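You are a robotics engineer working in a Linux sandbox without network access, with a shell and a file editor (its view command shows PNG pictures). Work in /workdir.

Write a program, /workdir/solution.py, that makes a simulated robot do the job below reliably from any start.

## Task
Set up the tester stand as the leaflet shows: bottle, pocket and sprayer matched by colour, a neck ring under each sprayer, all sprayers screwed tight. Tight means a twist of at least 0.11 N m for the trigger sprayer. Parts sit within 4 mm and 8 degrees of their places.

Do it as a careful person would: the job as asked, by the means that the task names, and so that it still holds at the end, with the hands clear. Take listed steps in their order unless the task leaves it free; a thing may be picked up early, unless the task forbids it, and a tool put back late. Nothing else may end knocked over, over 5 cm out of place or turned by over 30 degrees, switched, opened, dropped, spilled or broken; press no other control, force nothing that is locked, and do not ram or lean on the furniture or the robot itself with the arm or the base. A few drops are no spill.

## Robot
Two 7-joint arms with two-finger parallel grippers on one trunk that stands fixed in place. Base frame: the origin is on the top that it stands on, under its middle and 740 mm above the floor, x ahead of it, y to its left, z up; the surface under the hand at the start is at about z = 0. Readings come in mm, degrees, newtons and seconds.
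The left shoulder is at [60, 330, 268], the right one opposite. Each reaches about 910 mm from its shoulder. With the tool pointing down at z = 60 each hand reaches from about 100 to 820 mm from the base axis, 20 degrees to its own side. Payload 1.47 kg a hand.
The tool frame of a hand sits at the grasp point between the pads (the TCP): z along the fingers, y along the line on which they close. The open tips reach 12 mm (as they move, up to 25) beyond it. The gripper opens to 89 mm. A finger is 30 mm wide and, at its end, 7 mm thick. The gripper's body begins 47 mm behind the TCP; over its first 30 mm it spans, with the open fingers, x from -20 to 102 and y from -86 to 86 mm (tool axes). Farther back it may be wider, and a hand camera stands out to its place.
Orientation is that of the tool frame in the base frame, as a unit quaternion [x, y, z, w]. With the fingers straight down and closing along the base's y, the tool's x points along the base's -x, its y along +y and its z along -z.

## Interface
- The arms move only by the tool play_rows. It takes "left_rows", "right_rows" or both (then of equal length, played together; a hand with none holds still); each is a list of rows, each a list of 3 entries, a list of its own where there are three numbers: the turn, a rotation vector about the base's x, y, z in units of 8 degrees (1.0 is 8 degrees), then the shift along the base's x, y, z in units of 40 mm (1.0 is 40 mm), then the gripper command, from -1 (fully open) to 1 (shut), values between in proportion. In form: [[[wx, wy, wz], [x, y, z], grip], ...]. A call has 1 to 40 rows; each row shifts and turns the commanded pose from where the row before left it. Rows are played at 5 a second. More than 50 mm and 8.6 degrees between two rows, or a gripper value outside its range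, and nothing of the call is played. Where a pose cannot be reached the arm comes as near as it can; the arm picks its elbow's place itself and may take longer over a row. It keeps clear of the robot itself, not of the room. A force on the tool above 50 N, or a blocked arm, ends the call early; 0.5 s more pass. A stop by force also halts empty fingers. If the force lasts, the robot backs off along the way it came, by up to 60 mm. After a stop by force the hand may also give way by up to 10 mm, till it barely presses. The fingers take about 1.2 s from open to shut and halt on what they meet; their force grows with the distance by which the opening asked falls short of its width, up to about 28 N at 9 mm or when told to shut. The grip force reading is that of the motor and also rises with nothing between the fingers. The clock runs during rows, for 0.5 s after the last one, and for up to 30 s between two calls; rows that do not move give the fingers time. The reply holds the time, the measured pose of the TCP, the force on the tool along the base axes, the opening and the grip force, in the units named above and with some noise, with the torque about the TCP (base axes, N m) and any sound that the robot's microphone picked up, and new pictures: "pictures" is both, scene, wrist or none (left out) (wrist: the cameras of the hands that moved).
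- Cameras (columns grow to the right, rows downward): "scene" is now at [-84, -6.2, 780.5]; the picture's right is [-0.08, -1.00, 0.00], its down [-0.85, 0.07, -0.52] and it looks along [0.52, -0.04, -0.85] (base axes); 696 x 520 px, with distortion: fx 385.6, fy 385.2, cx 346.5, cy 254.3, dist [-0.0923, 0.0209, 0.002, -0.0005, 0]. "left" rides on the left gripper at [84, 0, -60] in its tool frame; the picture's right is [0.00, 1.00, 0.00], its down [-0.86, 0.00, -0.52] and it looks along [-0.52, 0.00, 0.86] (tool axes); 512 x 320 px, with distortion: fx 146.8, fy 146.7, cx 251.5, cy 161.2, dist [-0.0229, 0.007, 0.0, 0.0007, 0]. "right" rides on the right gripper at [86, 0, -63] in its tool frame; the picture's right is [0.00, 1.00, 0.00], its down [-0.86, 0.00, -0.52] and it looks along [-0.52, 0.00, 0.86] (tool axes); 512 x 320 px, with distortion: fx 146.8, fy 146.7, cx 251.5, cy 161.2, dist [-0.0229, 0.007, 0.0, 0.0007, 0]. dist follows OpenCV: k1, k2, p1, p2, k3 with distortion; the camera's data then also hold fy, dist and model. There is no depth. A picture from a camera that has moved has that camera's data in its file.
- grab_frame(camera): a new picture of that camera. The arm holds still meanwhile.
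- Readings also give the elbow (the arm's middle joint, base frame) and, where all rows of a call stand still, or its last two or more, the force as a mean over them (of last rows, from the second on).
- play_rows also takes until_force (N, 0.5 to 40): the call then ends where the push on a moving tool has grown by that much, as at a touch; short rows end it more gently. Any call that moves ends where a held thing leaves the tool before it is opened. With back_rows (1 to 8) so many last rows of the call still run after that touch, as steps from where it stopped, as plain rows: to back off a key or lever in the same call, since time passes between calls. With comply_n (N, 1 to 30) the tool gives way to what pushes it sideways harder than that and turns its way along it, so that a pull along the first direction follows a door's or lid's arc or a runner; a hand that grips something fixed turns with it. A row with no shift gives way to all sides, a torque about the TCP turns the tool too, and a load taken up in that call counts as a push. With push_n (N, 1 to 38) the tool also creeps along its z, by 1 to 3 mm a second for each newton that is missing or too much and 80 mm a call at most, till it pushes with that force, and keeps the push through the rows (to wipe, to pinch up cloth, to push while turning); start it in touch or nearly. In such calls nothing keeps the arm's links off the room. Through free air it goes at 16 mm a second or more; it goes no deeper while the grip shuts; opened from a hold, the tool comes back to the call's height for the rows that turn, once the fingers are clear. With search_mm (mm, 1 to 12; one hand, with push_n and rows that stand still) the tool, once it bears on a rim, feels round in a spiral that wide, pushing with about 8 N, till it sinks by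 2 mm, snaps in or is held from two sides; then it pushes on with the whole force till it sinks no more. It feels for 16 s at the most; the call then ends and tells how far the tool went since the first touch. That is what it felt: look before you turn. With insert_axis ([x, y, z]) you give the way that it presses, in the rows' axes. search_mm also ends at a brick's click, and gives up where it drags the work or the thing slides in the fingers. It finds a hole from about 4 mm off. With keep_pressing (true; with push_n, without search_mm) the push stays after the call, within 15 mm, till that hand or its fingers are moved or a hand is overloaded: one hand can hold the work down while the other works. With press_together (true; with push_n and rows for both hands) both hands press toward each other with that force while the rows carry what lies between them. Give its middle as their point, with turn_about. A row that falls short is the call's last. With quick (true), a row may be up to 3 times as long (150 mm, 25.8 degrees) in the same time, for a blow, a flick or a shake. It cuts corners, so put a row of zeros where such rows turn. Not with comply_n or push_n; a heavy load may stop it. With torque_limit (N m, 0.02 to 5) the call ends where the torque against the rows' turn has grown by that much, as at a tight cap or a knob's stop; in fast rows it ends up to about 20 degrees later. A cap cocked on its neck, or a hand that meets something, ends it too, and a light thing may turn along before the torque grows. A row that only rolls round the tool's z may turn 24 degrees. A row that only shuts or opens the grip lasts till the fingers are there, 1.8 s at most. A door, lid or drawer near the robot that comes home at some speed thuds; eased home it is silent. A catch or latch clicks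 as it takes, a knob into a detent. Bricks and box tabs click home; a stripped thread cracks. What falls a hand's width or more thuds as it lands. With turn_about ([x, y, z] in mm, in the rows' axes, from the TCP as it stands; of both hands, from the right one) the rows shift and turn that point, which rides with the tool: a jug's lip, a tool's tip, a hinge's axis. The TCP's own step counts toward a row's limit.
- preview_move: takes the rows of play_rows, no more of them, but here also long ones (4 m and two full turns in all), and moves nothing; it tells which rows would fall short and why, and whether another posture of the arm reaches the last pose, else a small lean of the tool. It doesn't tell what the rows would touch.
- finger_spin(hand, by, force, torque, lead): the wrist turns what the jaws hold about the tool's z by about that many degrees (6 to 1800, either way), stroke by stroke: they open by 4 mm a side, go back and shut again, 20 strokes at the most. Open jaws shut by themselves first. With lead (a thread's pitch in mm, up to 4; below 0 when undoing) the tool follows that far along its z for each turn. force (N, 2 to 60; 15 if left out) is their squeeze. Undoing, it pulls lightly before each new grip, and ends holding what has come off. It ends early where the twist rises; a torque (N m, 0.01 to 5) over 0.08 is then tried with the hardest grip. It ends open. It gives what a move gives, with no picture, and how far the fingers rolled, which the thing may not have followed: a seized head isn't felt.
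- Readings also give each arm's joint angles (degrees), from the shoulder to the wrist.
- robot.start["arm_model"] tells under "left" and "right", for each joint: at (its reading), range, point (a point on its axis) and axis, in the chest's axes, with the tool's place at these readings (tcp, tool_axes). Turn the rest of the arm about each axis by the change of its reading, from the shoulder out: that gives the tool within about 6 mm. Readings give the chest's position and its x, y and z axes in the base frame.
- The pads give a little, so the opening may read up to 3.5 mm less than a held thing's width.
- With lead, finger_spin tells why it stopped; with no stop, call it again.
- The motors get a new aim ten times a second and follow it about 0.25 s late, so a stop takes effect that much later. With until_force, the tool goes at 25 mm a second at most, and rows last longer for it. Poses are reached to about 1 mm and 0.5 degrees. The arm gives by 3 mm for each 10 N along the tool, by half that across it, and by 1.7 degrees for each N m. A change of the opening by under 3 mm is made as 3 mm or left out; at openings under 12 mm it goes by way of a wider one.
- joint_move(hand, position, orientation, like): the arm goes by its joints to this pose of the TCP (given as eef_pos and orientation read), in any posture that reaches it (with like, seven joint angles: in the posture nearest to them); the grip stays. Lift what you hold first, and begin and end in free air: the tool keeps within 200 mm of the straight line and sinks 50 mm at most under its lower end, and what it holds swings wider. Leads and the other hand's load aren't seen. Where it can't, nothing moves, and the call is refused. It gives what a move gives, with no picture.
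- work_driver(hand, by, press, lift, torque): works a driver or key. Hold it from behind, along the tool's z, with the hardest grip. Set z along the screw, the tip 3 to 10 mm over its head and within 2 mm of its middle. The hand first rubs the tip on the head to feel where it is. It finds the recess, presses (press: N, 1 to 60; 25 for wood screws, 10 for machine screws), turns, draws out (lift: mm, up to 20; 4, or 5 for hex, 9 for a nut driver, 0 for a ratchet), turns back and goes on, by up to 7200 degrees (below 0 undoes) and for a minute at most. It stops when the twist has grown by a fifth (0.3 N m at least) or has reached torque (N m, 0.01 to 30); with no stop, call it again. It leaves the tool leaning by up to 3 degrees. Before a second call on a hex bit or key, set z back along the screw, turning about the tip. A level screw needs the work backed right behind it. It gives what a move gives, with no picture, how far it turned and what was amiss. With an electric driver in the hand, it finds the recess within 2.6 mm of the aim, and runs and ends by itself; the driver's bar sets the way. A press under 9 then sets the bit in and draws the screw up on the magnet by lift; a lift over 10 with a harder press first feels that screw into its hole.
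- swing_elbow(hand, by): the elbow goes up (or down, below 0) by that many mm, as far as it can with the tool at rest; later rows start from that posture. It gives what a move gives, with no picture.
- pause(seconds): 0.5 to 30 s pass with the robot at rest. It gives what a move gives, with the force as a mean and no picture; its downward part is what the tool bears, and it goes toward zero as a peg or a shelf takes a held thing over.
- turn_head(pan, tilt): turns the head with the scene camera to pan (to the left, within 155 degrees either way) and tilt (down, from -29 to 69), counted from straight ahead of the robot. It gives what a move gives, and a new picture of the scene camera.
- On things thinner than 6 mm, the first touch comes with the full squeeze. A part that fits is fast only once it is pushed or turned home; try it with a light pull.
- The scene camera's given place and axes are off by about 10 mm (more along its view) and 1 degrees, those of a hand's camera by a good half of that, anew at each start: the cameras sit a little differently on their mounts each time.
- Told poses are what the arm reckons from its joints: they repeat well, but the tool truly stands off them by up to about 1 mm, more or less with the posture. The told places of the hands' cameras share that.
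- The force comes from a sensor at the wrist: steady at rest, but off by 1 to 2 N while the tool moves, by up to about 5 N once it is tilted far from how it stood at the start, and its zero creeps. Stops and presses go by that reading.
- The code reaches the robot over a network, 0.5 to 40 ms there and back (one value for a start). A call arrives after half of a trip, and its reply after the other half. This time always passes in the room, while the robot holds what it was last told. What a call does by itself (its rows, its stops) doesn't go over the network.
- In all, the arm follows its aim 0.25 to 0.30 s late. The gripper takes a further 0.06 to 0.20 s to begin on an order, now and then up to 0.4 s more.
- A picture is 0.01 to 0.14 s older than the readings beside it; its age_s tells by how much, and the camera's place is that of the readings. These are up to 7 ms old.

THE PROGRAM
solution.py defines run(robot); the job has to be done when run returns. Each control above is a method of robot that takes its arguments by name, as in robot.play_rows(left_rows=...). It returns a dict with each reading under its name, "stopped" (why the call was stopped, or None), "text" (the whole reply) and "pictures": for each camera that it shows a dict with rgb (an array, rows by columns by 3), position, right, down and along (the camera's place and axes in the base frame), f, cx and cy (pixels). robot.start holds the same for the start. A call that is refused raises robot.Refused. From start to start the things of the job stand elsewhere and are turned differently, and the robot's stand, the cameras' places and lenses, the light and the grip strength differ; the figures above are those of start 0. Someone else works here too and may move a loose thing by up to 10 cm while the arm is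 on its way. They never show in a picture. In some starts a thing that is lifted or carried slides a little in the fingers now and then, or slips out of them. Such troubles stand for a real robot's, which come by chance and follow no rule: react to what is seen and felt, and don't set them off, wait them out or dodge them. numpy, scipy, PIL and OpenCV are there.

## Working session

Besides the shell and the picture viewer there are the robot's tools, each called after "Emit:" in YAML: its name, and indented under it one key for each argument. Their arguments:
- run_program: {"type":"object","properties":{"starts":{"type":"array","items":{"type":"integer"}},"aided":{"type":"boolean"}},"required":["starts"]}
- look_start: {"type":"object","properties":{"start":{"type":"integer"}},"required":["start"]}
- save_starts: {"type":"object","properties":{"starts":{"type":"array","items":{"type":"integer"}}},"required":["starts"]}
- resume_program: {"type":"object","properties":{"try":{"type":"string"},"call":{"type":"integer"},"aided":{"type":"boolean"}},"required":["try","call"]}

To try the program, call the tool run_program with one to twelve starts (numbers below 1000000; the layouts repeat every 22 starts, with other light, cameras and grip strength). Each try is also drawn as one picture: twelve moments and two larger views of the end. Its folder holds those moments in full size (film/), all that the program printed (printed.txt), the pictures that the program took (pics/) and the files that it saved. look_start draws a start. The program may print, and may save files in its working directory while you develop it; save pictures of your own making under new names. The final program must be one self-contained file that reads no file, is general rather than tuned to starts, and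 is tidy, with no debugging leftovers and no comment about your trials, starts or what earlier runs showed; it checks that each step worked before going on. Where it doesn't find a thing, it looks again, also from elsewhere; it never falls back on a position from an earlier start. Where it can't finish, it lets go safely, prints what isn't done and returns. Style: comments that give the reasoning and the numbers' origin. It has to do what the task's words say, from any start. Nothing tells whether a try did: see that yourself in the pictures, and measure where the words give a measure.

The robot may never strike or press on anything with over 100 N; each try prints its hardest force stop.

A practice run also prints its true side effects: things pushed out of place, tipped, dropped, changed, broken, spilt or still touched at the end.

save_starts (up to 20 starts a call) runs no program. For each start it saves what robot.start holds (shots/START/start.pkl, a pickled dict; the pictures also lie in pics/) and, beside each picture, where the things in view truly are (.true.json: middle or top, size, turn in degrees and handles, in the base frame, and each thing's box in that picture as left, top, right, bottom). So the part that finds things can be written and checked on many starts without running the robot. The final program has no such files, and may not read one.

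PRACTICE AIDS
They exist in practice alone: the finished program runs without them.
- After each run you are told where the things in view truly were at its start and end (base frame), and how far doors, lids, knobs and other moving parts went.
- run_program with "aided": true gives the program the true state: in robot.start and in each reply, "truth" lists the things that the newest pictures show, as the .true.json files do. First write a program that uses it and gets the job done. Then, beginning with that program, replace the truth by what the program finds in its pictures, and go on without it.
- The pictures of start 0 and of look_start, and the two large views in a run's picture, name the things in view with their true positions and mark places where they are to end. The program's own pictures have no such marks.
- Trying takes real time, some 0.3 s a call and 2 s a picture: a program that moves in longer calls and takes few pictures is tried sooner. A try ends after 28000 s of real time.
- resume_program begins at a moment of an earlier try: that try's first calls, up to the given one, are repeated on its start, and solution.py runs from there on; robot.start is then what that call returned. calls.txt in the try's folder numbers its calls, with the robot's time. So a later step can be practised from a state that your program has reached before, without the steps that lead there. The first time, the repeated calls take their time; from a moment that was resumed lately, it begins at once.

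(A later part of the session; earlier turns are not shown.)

```bash
cd /workdir; python -c "
from PIL import Image
fs=['138_left','152_left','154_left','156_left']
s=Image.new('RGB',(1536,960))
for i,f in enumerate(fs): s.paste(Image.open(f'runs/051_start125/pics/{f}.png').resize((768,480),Image.LANCZOS),(768*(i%2),480*(i//2)))
s.save('dev/tmp_125.png')"; sed -n 420,1130p solution.py
```

```text
    def outline(self, thing, others):
        """Visible points on the thing's edges where two materials meet, about 2 px apart.

        Gives the points, their pixels, the edges' normals there and the colour step expected along those.
        """
        shape, eye = thing.shape, self.eye
        front = ((moved(inverse(thing.pose), eye) - shape.centres) * shape.normals).sum(1) > 0
        a, b = front[shape.edges[:, 2]], front[shape.edges[:, 3]]
        edges = shape.edges[(a != b) | (a & b & shape.creased)]
        start, end = (moved(thing.pose, shape.corners[edges[:, k]]) for k in (0, 1))
        length = np.minimum(np.linalg.norm(self.project(start) - self.project(end), axis=1), 200)
        total = np.cumsum(length)
        along = np.arange(1.0, total[-1] if len(total) else 0, 2.0)
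        edge = np.searchsorted(total, along)
        points = end[edge] + (start[edge] - end[edge]) * ((total[edge] - along) / length[edge])[:, None]
        keep = self.unblocked(points)
        points, edge = points[keep], edge[keep]
        distance = np.linalg.norm(points - eye, axis=1)
        ray, direction = unit(points - eye), unit(end[edge] - start[edge])
        aside = unit(np.cross(ray, direction)) / self.lens[0, 0]
        depth, material = cast(eye, unit(np.vstack([ray, ray - aside, ray + aside])), [thing, *others])
        material = material.reshape(3, -1)
        keep = ((depth[:len(ray)] > distance - 1.5) & (material[1] != material[2])
                & np.all(material[1:] < MATERIAL['print'], 0))
        pixels = self.project(points)
        tangent = unit(self.project(points + 0.1 * direction) - pixels)
        normal = np.c_[-tangent[:, 1], tangent[:, 0]]
        normal *= np.sign(((self.project(points + aside * distance[:, None]) - pixels) * normal).sum(1))[:, None]
        return points[keep], pixels[keep], normal[keep], (EXPECTED[material[2]] - EXPECTED[material[1]])[keep]

    def colours_agree(self, thing, others):
        """For the visible points of the thing's main material: whether the picture has the right hue there."""
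        points, normals, materials = thing.shape.cloud(4.0)
        main = np.bincount(materials).argmax()
        facing = (unit(moved(inverse(thing.pose), self.eye) - points) * normals).sum(1) > 0.4
        points = moved(thing.pose, points)[(materials == main) & facing]
        points = points[self.unblocked(points)][::1 + len(points) // 150]
        depth, material = cast(self.eye, unit(points - self.eye), [thing, *others])
        visible = (material == main) & (depth > np.linalg.norm(points - self.eye, axis=1) - 1.5)
        u, v = np.round(self.project(points[visible])).astype(int).T
        return hues(self.image[v, u]) == hues(np.array(list(LOOKS.values()))[[main]])

    def profiles(self, pixels, normal, offsets):
        """The colours at offsets along each normal, averaged over 3 px along the edge."""
        line, profile = pixels[:, None] + normal[:, None] * offsets[..., None], 0
        for step in (-1, 0, 1):
            spots = (line + step * normal[:, None, ::-1] * (1, -1)).astype(np.float32)
            profile += cv2.remap(self.image, spots, None, cv2.INTER_CUBIC, borderMode=cv2.BORDER_REPLICATE) / 3
        return np.maximum(profile, 0)

    def find_edges(self, pixels, normal, expected, reach):
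        """Along each normal, the offset of the likeliest edge within reach, and how much it is worth (0..1)."""
        offsets = np.arange(-reach - 1.5, reach + 1.6, 0.25)
        profile = self.profiles(pixels, normal, offsets)
        slope = np.linalg.norm(profile[:, 8:-4] - profile[:, 4:-8], axis=2)
        change = features(profile[:, 12:]) - features(profile[:, :-12])
        # Shade and sheen wash colours out, so an edge of other colours than expected still counts for a part.
        agreement = np.clip((unit(change) * unit(expected)[:, None]).sum(2), 0.65, 1) ** 2
        # Pale things are lighter or darker than the table as the light falls, so any step will do.
        agreement[np.linalg.norm(expected, axis=1) < 0.04] = 0.7
        offsets = offsets[6:-6]
        peak = np.zeros(slope.shape, bool)
        peak[:, 1:-1] = (slope[:, 1:-1] >= slope[:, :-2]) & (slope[:, 1:-1] > slope[:, 2:])
        score = peak * np.sqrt(slope) * agreement * np.exp(-(offsets / reach) ** 2)
        row, best = np.arange(len(score)), np.clip(score.argmax(1), 1, len(offsets) - 2)
        before, top, after = (slope[row, best + k] for k in (-1, 0, 1))
        fine = np.clip(0.5 * (before - after) / np.minimum(before - 2 * top + after, -1e-6), -1, 1)
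        # A shadow fades slowly, so what goes on changing on both sides of an edge is not counted.
        steps = np.diff(self.profiles(pixels, normal, offsets[best, None] + (-4.5, -1.5, 1.5, 4.5)), axis=1)
        left, step, right = np.maximum((steps * unit(steps[:, 1:2])).sum(2), 0).T
        worth = ramp(step - np.sqrt(left * right), 0.02 + 1.5 * self.grain, 0.09 + 3 * self.grain)
        return offsets[best] + 0.25 * fine, worth * ramp(agreement[row, best], 0, 0.6) * (score[row, best] > 0)


# How far a fit may move a thing: (mm along, degrees about) the axes of the frame that it is given in.
STANDING = (30, 30, 1e-3, 1e-3, 1e-3, 20)
LYING = (30, 30, 1.5, 3, 3, 20)
FIXED = (1e-3,) * 6
CAMERA_PLAY = (10, 10, 10, 1, 1, 1)     # what a camera's told pose may be off by
# Neighbouring edge points share their errors, so each counts as if it were this uncertain (px).
EDGE_NOISE = 1.5


def fit(views, things, others, play, reaches=(4, 3, 2, 1.5), frame=None, cameras=()):
    """Moves things, and the cameras named, till the outlines lie on the edges in the pictures.

    The play is counted in frame, or else about each thing's middle. Each round looks for edges within
    one of reaches (px).
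    """
    spread = np.concatenate([play] * len(things) + [CAMERA_PLAY] * len(cameras))
    moved_by, stiffness = np.zeros(len(spread)), np.diag(spread ** -2.0)
    for reach in reaches:
        frames = [shift(*thing.middle()) if frame is None else frame for thing in things]
        rates, offsets, worths = [np.zeros((0, len(spread)))], [[]], [[]]
        for view, (index, thing) in itertools.product(views, enumerate(things)):
            points, pixels, normal, expected = view.outline(thing, [*things[:index], *things[index + 1:], *others])
            if len(points) == 0:
                continue
            offset, worth = view.find_edges(pixels, normal, expected, reach)
            slope = np.stack([((view.project(points + 0.1 * axis) - pixels) * normal).sum(1) / 0.1
                              for axis in (X, Y, Z)], 1)
            rate = np.zeros((len(points), len(spread) // 6, 6))
            rate[:, index] = motion_rates(slope, points, frames[index])
            if view.camera in cameras:
                rate[:, len(things) + cameras.index(view.camera)] = -motion_rates(slope, points, view.pose)
            rates.append(rate.reshape(len(points), -1))
            offsets.append(offset)
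            worths.append(worth)
        rates, offsets, worths = np.vstack(rates), np.concatenate(offsets), np.concatenate(worths)
        step = np.zeros(len(spread))
        for softness in (1.0, 0.6, 0.4, 0.3, 0.3):     # edges that disagree with the rest lose their weight
            weight = worths / (1 + ((offsets - rates @ step) / (softness * reach)) ** 2) / EDGE_NOISE ** 2
            known = (rates.T * weight) @ rates + stiffness
            step = np.linalg.solve(known, (rates.T * weight) @ offsets - stiffness @ moved_by)
        moved_by += step
        step = step.reshape(-1, 6)
        for thing, axes, part in zip(things, frames, step):
            thing.pose = axes @ twist(part) @ inverse(axes) @ thing.pose
        for camera, part in zip(cameras, step[len(things):]):
            camera.error = camera.error @ twist(part)


def motion_rates(slope, points, frame):
    """How fast edges move in the picture as their points shift along and turn about the frame's axes."""
    return np.c_[slope @ frame[:3, :3], np.radians(np.cross(points - frame[:3, 3], slope) @ frame[:3, :3])]


def match(views, thing, others):
    """What share of the thing's visible outline lies on edges of the right colours, and how long it is (points)."""
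    good = [[]]
    for view in views:
        _, pixels, normal, expected = view.outline(thing, others)
        if len(pixels):
            offset, worth = view.find_edges(pixels, normal, expected, 2)
            good.append(worth * np.exp(-(offset / 1.2) ** 2))
    good, hue = np.concatenate(good), np.concatenate([[True], *(view.colours_agree(thing, others) for view in views)])
    return float(good.sum() / (len(good) + 10) * ramp(hue.mean(), 0.2, 0.7)), len(good)


# ---------------------------------------------------------------- the robot's build

WIDE = 88.8             # the gripper's full opening
LENS = np.array([85.0, 0.0, -61.0])     # the hand camera's place and line of sight in the tool frame
SIGHT = unit([-0.52, 0.0, 0.86])

# Balls that enclose the right arm (the left is its mirror image): the last joint that moves each, its
# middle with all joints at zero and counted from the arm's foot, and its radius. They are sized on the
# arm's outline in the pictures. The lower arm can swing against the column.
COLUMN = ([(0, (0, 0, 0), 70)] + [(0, (0, 0, z), 55) for z in (55, 100, 145)] + [(0, (0, 20, 200), 60)]
          + [(0, (0, y, 268), 62) for y in (0, 60)] + [(1, (0, y, 335), 58) for y in (0, 50)])
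UPPER_ARM = ([(1, (0, 0, z), 56) for z in (390, 440)] + [(2, (15, y, 495), 58) for y in (-25, 25)]
             + [(2, (52, y, 560), 62) for y in (-55, 0, 55)] + [(3, (5, y, 625), 58) for y in (-30, 30)])
LOWER_ARM = ([(3, (-25, 0, z), 52) for z in (685, 735, 785)]
             + [(4, (-25, y, z), 52) for y in (-35, 35) for z in (845, 902)]
             + [(5, (-65, 0, 902), 52), (5, (-101, 0, 902), 52), (5, (-101, 0, 950), 50), (6, (-101, 0, 995), 48)])
BALLS = COLUMN + UPPER_ARM + LOWER_ARM
# The head camera's mast: its foot, its bracket, the pole that leans back and the head.
MAST = Thing('mast', Shape(('robot', rod(112, 0, 60)), ('robot', block(180, 60, 45, 105, -35)),
                           ('robot', solid(oblong(44, 40, 100), oblong(44, 40, 700, -120))),
                           ('robot', block(150, 130, 680, 860, -95))), shift())


def tip_depth(opening):
    """How far the fingertips stand beyond the TCP. They swing on links, from 12 mm when open up to 25."""
    return math.sqrt(55 ** 2 - (opening / 2 - 8.9) ** 2) - 30


@functools.lru_cache(None)
def hand_shape(opening):
    """The gripper at a whole number of mm of opening, with the hump on its back, its camera and the strut."""
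    tip, pad, knuckle = tip_depth(opening), opening / 2, 42 + (WIDE - opening) / 12
    parts = [solid(rounded(78, 100, 36, -150, 2), rounded(70, 108, 26, -95, 2), rounded(42, 90, 12, -47, 2))]
    for side in (1, -1):
        parts.append(solid(*(oblong(a, outer - inner, tip - back, 0, side * (pad + (inner + outer) / 2))
                             for a, inner, outer, back in ((34, 30 - pad, knuckle, 84), (34, 6, knuckle, 62),
                                                           (34, 0, 26, 42), (30, 0, 12, 34), (30, 0, 11, 9),
                                                           (28, 0, 7, 0)))))
    camera = shift(*LENS) @ turn(Y, math.degrees(math.asin(SIGHT[0])))
    parts += [block(25, 38, -120, -81, -42.5), moved(camera, block(28, 28, -34, -4, -1)),
              moved(camera, block(64, 14, -32, -16, -44))]
    return Shape(*(('robot', rings) for rings in parts))


@functools.lru_cache(None)
def ball_shape(radius):
    return Shape(('robot', ball(radius)))


class Arm:
    """Kinematics from the robot's own arm model."""

    def __init__(self, hand, start):
        model, chest = start['arm_model'][hand], np.array(start['chest position'])
        self.hand, self.side = hand, 1 if hand == 'left' else -1
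        self.reference, self.limits = np.array(model['at']), np.array(model['range'])
        self.points, self.axes = model['point'] + chest, unit(model['axis'])
        self.foot = self.points[0] * (1, 1, 0)
        self.tcp = shift(*(model['tcp'] + chest)) @ turn(Rotation.from_matrix(
            np.transpose(model['tool_axes'])).as_rotvec(degrees=True))
        zero = inverse(self.links(np.zeros(7)))
        self.carrier = np.array([link for link, _, _ in BALLS])
        self.middles = np.array([moved(zero[link], self.foot + (x, -self.side * y, z)) for link, (x, y, z), _ in BALLS])
        self.radii = np.array([radius for _, _, radius in BALLS], float)
        # Parked, the arm points outward with its hand 400 mm up and its last joint in mid range.
        self.parked = np.array([-80.0, -12.0, 0.0, 97.0, 0.0, 95.0, 0.0])

    def links(self, joints):
        """How each link has moved from the posture in which the model was given."""
        steps = np.tile(np.eye(4), (7, 1, 1))
        steps[:, :3, :3] = Rotation.from_rotvec(self.axes * np.radians(joints - self.reference)[:, None]).as_matrix()
        steps[:, :3, 3] = self.points - np.einsum('nij,nj->ni', steps[:, :3, :3], self.points)
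        return np.array(list(itertools.accumulate(steps, np.matmul)))

    def tool(self, joints):
        return self.links(joints)[6] @ self.tcp

    def balls(self, joints):
        links = self.links(joints)[self.carrier]
        return np.einsum('nij,nj->ni', links[:, :3, :3], self.middles) + links[:, :3, 3]

    def slack(self, joints):
        """Above 0 where all joints keep 5 degrees from their limits and the elbow 15 from straight (23 degrees)."""
        return min(np.min(np.ptp(self.limits, axis=1) / 2 - np.abs(joints - self.limits.mean(1))) - 5, joints[3] - 38)

    def solve(self, joints, pose, least_slack=0.0, free=np.ones(7), rounds=6):
        """Joints near these that reach pose, or None. Like the robot in its rows, it moves the joints least."""
        for _ in range(rounds):
            links = self.links(joints)
            tool = links[6] @ self.tcp
            spin = pose[:3, :3] @ tool[:3, :3].T
            # 200 mm count as much as one radian.
            error = np.r_[(pose[:3, 3] - tool[:3, 3]) / 200, (spin - spin.T)[(2, 0, 1), (1, 2, 0)] / 2]
            if error @ error < 1e-5 and np.trace(spin) > 2:
                return joints if self.slack(joints) > least_slack else None
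            axes = np.einsum('nij,nj->ni', links[:, :3, :3], self.axes)
            points = np.einsum('nij,nj->ni', links[:, :3, :3], self.points) + links[:, :3, 3]
            rates = np.c_[np.cross(axes, tool[:3, 3] - points) / 200, axes] * free[:, None]
            change = np.degrees(rates @ np.linalg.solve(rates.T @ rates + 1e-4 * np.eye(6), error))
            joints = wrap(joints + change * min(1, 25 / max(np.abs(change).max(), 1e-9)))
        return None

    def to_wrist(self, pose):
        """From the shoulder, 268 mm up, to the wrist, 247 mm behind the TCP."""
        return moved(pose, (0, 0, -247)) - self.foot - 268 * Z
< truncated lines 246-439 >
... through corners, or None."""
        swings = []
        for one, two in itertools.pairwise(corners):
            between = np.linspace(one, two, 2 + int(np.abs((two - one) / SWING_STEP).max()))
            if self.arm.slack(two) < 0 or not self.admits(between, opening, 15, load):
                return None
            swings += self.pieces(one, two)
        return swings

    def pieces(self, one, two):
        """Halves a swing till joint_move has no cause to leave the way that was checked.

        That control evens out the tool's tilt between the ends, which can dip a long load by a hand's width.
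        """
        ups = np.array([self.arm.tool(posture)[2, :3] for posture in np.linspace(one, two, 5)])
        uneven = np.linalg.norm(ups - unit(np.linspace(ups[0], ups[-1], 5)), axis=1).max()
        if uneven < math.radians(4) and np.abs(two - one)[:6].max() < 80:
            return [two]
        return self.pieces(one, (one + two) / 2) + self.pieces((one + two) / 2, two)


def carried_points(opening, load, pitch):
    """Points on the hand and its load, in the tool frame."""
    hand = hand_shape(round(opening)).cloud(pitch)[0]
    return hand if load is None else np.vstack([hand, load.points(pitch)])


class Robot:
    """The robot's controls, in poses and millimetres."""

    def __init__(self, controls):
        self.controls, self.reading = controls, controls.start
        self.arms = {hand: Arm(hand, controls.start) for hand in HANDS}
        self.cameras = {name: Camera() for name in ('scene', *HANDS)}
        self.asked = {hand: self.opening(hand) for hand in HANDS}

    def call(self, control, **arguments):
        try:
            reply = getattr(self.controls, control)(**arguments)
        except self.controls.Refused as refusal:
            raise Balked(f'{control} was refused: {refusal}') from None
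        if 'left_eef_pos' in reply:
            self.reading = reply
        return reply

    def pose(self, hand):
        turned = Rotation.from_quat(self.reading[f'{hand}_orientation']).as_rotvec(degrees=True)
        return shift(*self.reading[f'{hand}_eef_pos']) @ turn(turned)

    def joints(self, hand):
        return np.array(self.reading[f'{hand}_joint angles'])

    def opening(self, hand):
        return self.reading[f'{hand}_grip_width']

    def holds(self, hand):
        """Whether something keeps the fingers from the opening asked."""
        return self.opening(hand) > self.asked[hand] + 1.5

    def force(self, hand):
        return np.array(self.reading[f'{hand}_ft_force'])

    def torque(self, hand):
        return np.array(self.reading[f'{hand}_torque'])

    def wrench(self, hand):
        """Force and torque on the tool at rest. The torque is told as one noisy reading, so four are averaged."""
        readings = [self.call('pause', seconds=0.5) for _ in range(4)]
        return np.mean([[reading[f'{hand}_mean force'], reading[f'{hand}_torque']] for reading in readings], 0)

    def parts(self, *hands):
        return [MAST] + [part for hand in hands
                         for part in self.arms[hand].parts(self.joints(hand), self.pose(hand), self.opening(hand))]

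    def view(self, camera):
        picture = self.call('grab_frame', camera=camera)['pictures'][camera]
        return View(picture, self.cameras[camera], self.parts(*HANDS))

    def play(self, hand, poses, rest=2, **options):
        """Goes through poses, one a row, and rests. Tells why it was stopped, if it was."""
        grip = float(np.clip(1 - 2 * self.asked[hand] / WIDE, -1, 1))
        poses = [self.pose(hand), *poses]
        rows = [[(rotvec(b @ inverse(a)) / 8).tolist(), ((b - a)[:3, 3] / 40).tolist(), grip]
                for a, b in itertools.pairwise(poses + poses[-1:] * rest)]
        for first in range(0, len(rows), 40):
            stopped = self.call('play_rows', **{f'{hand}_rows': rows[first:first + 40]}, **options)['stopped']
            if stopped:
                return stopped
        return None

    def confirm(self, hand, goal, stopped, within):
        """Checks that a move through free air was not stopped and has ended at goal."""
        if stopped:
            raise Trouble(f'the {hand} hand was {stopped}')
        if apart(self.pose(hand), goal) > within:
            raise Balked(f'the {hand} hand fell short')

    def go(self, hand, goal, exact=False):
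        """Goes straight through free air. With exact, what the arm lags behind is made good."""
        stopped = self.play(hand, leg(self.pose(hand), goal))
        if not stopped and exact and 0.3 < apart(self.pose(hand), goal) < 8:
            stopped = self.play(hand, [goal])
        self.confirm(hand, goal, stopped, 8)

    def touch(self, hand, goal, force):
        """Goes straight and slowly toward goal, till the push has grown by force; tells whether it stopped."""
        return bool(self.play(hand, leg(self.pose(hand), goal, 5), rest=1, until_force=force))

    def swing(self, hand, posture):
        """Goes by the joints, which is quick and leaves the arm in a known posture."""
        arm, start = self.arms[hand], self.joints(hand)
        pose, change = arm.tool(posture), np.abs(posture - start)
        try:
            stopped = self.call('joint_move', hand=hand, position=pose[:3, 3].tolist(), like=posture.tolist(),
                                orientation=Rotation.from_matrix(pose[:3, :3]).as_quat().tolist())['stopped']
        except Balked:      # it wants more room from the other arm than rows do, so they take the same way
            count = 2 + int(max(change.sum() / 8, change[:4].sum() / 2.5))      # within a row's limits
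            stopped = self.play(hand, [arm.tool(joints) for joints in np.linspace(start, posture, count)[1:]])
        self.confirm(hand, pose, stopped, 15)

    def open_to(self, hand, opening):
        self.asked[hand] = opening
        self.play(hand, [], rest=3)


def viewpoint(target, distance, azimuth, pitch):
    """The tool pose whose camera looks at target along azimuth, pitch degrees below the level."""
    tool = turn(Z, azimuth) @ turn(Y, pitch - math.degrees(math.asin(SIGHT[2]))) @ DOWN
    return at(target - tool[:3, :3] @ (LENS + distance * SIGHT), tool)


# ---------------------------------------------------------------- searching the table

TABLE = ((-100, 720), (-800, 850))      # where things may be: from and to, in x and in y
ELSEWHERE = 3       # pale things look much alike, so this many other places are tried besides the likeliest


def likeness(image, material):
    """How much each pixel looks like the material, from 0 to 1."""
    image = cv2.GaussianBlur(image, (0, 0), 0.7)
    bright, chroma = image.mean(2), features(image)[..., :3]
    strength, tint = np.linalg.norm(chroma, axis=2), chroma[..., 2] - chroma[..., 0]
    if material in ('white', 'steel'):      # as bright as the beige table, but bluer by about 0.03
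        return ramp(tint, 0.008, 0.02) * ramp(strength, 0.09, 0.05) * ramp(bright, 0.45, 0.6)
    if material == 'slate':
        return ramp(tint, 0.01, 0.03) * ramp(strength, 0.15, 0.1) * ramp(bright, 0.75, 0.6)
    if material == 'dark':
        return ramp(bright, 0.6, 0.45) * ramp(strength, 0.2, 0.1)
    if material == 'post':
        around = cv2.medianBlur(np.clip(bright * 160, 1, 255).astype(np.uint8), 41) / 160
        return ramp(bright / around, 0.92, 0.8) * ramp(strength, 0.06, 0.03)
    if material == 'paper':     # print shows as fine detail all over
        detail = np.abs(bright - cv2.GaussianBlur(bright, (0, 0), 2)) > 0.03
        return ramp(cv2.GaussianBlur(detail.astype(np.float32), (0, 0), 5), 0.1, 0.3)
    expected = EXPECTED[MATERIAL[material], :3]
    along = chroma @ unit(expected)
    return ramp(along / np.linalg.norm(expected), 0.2, 0.45) * ramp(along / (strength + 1e-6), 0.85, 0.93)


def on_plane(view, picture, corner, pitch, cells):
    """An undistorted picture laid out on a level grid that begins at corner; its rows go along x."""
    to_camera = view.lens @ inverse(view.pose)[:3] @ np.c_[np.r_[Y * pitch, 0], np.r_[X * pitch, 0], np.r_[corner, 1]]
    laid = cv2.warpPerspective(picture, to_camera, cells[::-1], flags=cv2.INTER_LINEAR | cv2.WARP_INVERSE_MAP)
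    ahead = np.add.outer(to_camera[2, 1] * np.arange(cells[0]), to_camera[2, 0] * np.arange(cells[1]))
    return laid * (ahead + to_camera[2, 2] > 0)[..., None]


def template(shape, rest, pitch):
    """Points just inside a material count for the thing; points round it, as seen from above, count against.

    Gives (material, points, weight). Each material that is more than a speck has the same say. The white
    bottle hardly stands out from the table, so there the dark speck of its mouth counts, too.
    """
    points, normals, materials = shape.cloud(4.0)
    speck = 0 if np.mean(materials == MATERIAL['white']) > 0.5 else 0.035
    names = [name for name in LOOKS if name != 'print' and np.mean(materials == MATERIAL[name]) > speck]
    random, groups = np.random.default_rng(0), []
    for name in names:
        inside = random.permutation(moved(rest, points - normals)[materials == MATERIAL[name]])
        outside = inside + 3 * pitch * unit(random.normal(size=inside.shape) * (1, 1, 0))
        outside = outside[cKDTree(inside[:, :2]).query(outside[:, :2])[0] > 1.8 * pitch]
        groups += [(name, some[:160], sign / len(some[:160])) for some, sign in ((inside, 1), (outside, -1))]
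    return groups


def scan(views, thing, rests, others, area, count=5, highest=0):
    """The count likeliest poses of a thing that lies in one of the ways of rests, and the best at other places.

    The colour of each point over the table is averaged over all views in which neither the robot nor
    another known thing covers it. The thing's template is then slid and turned through that volume,
    on the table or up to highest over it.
    """
    radius = thing.shape.radius
    pitch = 8.0 if radius > (40 if highest else 140) else 4.0
    cell, rim, (low, high) = np.array([1, 1, 2]) * pitch, math.ceil(radius / pitch) + 5, np.transpose(area)
    nx, ny, nz = np.ceil(np.r_[high - low, highest] / cell).astype(int) + 1
    free = [np.minimum(view.depths(others), view.robot_depths()) == FAR for view in views]
    rests = [(resting(thing.shape, up), period) for up, period in rests]
    top = max(moved(rest, thing.shape.corners)[:, 2].max() for rest, _ in rests) + highest

    @functools.cache
    def volume(material):
        heights, total = np.arange(0.5, top / cell[2] + 2) * cell[2], 0
        for view, mask in zip(views, free):
            picture = np.dstack([likeness(view.image, material) * mask, mask]).astype(np.float32)
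            picture = cv2.undistort(picture, view.lens, view.distortion)
            total += np.array([on_plane(view, picture, np.r_[low - rim * pitch, height], pitch,
                                        (nx + 2 * rim, ny + 2 * rim)) for height in heights])
        return total[..., 0] / (total[..., 1] + 0.3)

    found = []
    for rest, period in rests:
        groups = template(thing.shape, rest, pitch)
        for yaw in np.arange(0, period, min(math.degrees(2 * pitch / radius), 15 if highest else 10)):
            score = 0
            for material, points, weight in groups:
                points, likely = moved(turn(Z, yaw), points) / cell, volume(material)
                cells = np.c_[np.round(points[:, :2]) + rim, np.maximum(points[:, 2], 0)].astype(int).tolist()
                score += weight * sum(likely[k:k + nz, i:i + nx, j:j + ny] for i, j, k in cells)
            for _ in range(1 + ELSEWHERE):
                k, i, j = np.unravel_index(score.argmax(), score.shape)
                found.append((score.max(), shift(*np.r_[low, 0] + cell * (i, j, k)) @ turn(Z, yaw) @ rest))
                score[:, max(i - rim, 0):i + rim, max(j - rim, 0):j + rim] = -1
    distinct = []
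    for _, pose in sorted(found, key=lambda entry: -entry[0]):
        if len(distinct) < count:
            new = all(offset(thing, pose, other) > 10 for other in distinct)
        else:
            new = all(np.linalg.norm(moved(pose - other, thing.shape.middle)) > radius for other in distinct)
        if new and len(distinct) < count + ELSEWHERE:
            distinct.append(pose)
    return distinct


def offset(thing, one, two):
    """How far the thing's surface in one pose strays from its surface in the other."""
    points = thing.shape.cloud(10.0)[0]
    return cKDTree(moved(one, points)).query(moved(two, points))[0].max()


def resting(shape, up):
    """The pose in which a shape lies on the table, over the origin, with that direction of its own up."""
    pose = turn(Rotation.align_vectors([Z], [up])[0].as_rotvec(degrees=True))
    return shift(*-moved(pose, shape.middle)[:2], -moved(pose, shape.corners)[:, 2].min()) @ pose


# ---------------------------------------------------------------- what the robot knows of the table

# The turns after which each kind looks and fits as before.
HALF_TURNS = [turn(Z, yaw) for yaw in (0, 180)]
ALIKE = {'bottle': HALF_TURNS, 'sign': HALF_TURNS, 'ring': [turn(Z, yaw) for yaw in range(0, 360, 15)],
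         'post': [turn(Z, yaw) @ turn(X, flip) for yaw in range(0, 360, 90) for flip in (0, 180)],
         'sprayer': [np.eye(4)]}
# How each kind can lie, the handiest way first: which direction of its own is up, and after how much
# yaw it looks the same again.
USUAL_RESTS = {'stand': [(Z, 360)], 'leaflet': [(Z, 360)], 'rack': [(Z, 180)], 'bottle': [(Z, 180)],
               'ring': [(Z, 1)], 'sprayer': [((0, 1, -0.04), 360), ((0, -1, -0.04), 360)],
               'post': [(X, 180)], 'sign': [(Z, 180)]}
ODD_RESTS = {'bottle': [(X, 360), (Y, 360)], 'ring': [((1, 0, -0.17), 360), (-Z, 1)], 'post': [(Z, 90)],
             'sign': [((0, 0.475, 1), 360), ((1, 0, -0.16), 360)]}
# What has fallen onto something else may lie any way up: 160 directions, spread by the golden angle.
ANY_REST = [(moved(turn(Z, 137.5 * k), (math.sqrt(1 - z * z), 0, z)), 360)
            for k, z in enumerate(np.linspace(-0.995, 0.995, 160))]
# A thing that is there has over half of its outline on edges; a wrong guess has up to about 0.4, and a
# little more on another thing of the same colour.
SURE, THERE, GONE = 0.58, 0.43, 0.29
# The pads fix a held thing along their closing line; it can slide across them and swing between them.
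IN_HAND, SIDE_ON, ACROSS_HAND = (1, 0.3, 1, 0.3, 1, 0.5), (4, 0.3, 3, 0.3, 3, 0.5), (2, 0.7, 2, 3, 3, 2)
SLIDES = [np.zeros(6)] + [np.eye(6)[axis] * amount for axis, amounts in (
    (2, (3, 6, 9, 13)), (4, (4, -4, 9, -9, 15, -15, 24, -24)), (0, (4, -4, 8, -8, 15, -15))) for amount in amounts]
# High views for the left hand, mirrored for the right: the spot from the stand's middle, azimuth and pitch.
SURVEY = (((0, 330), -90, 80), ((-40, 200), 180, 80), ((-20, 330), 90, 75), ((0, 0), 90, 70), ((0, 0), -90, 70))
ALL_OVER = [np.array([330.0, y, 0]) for y in (0, -300, 300, -560, 600)]     # views of these spots cover the table
```

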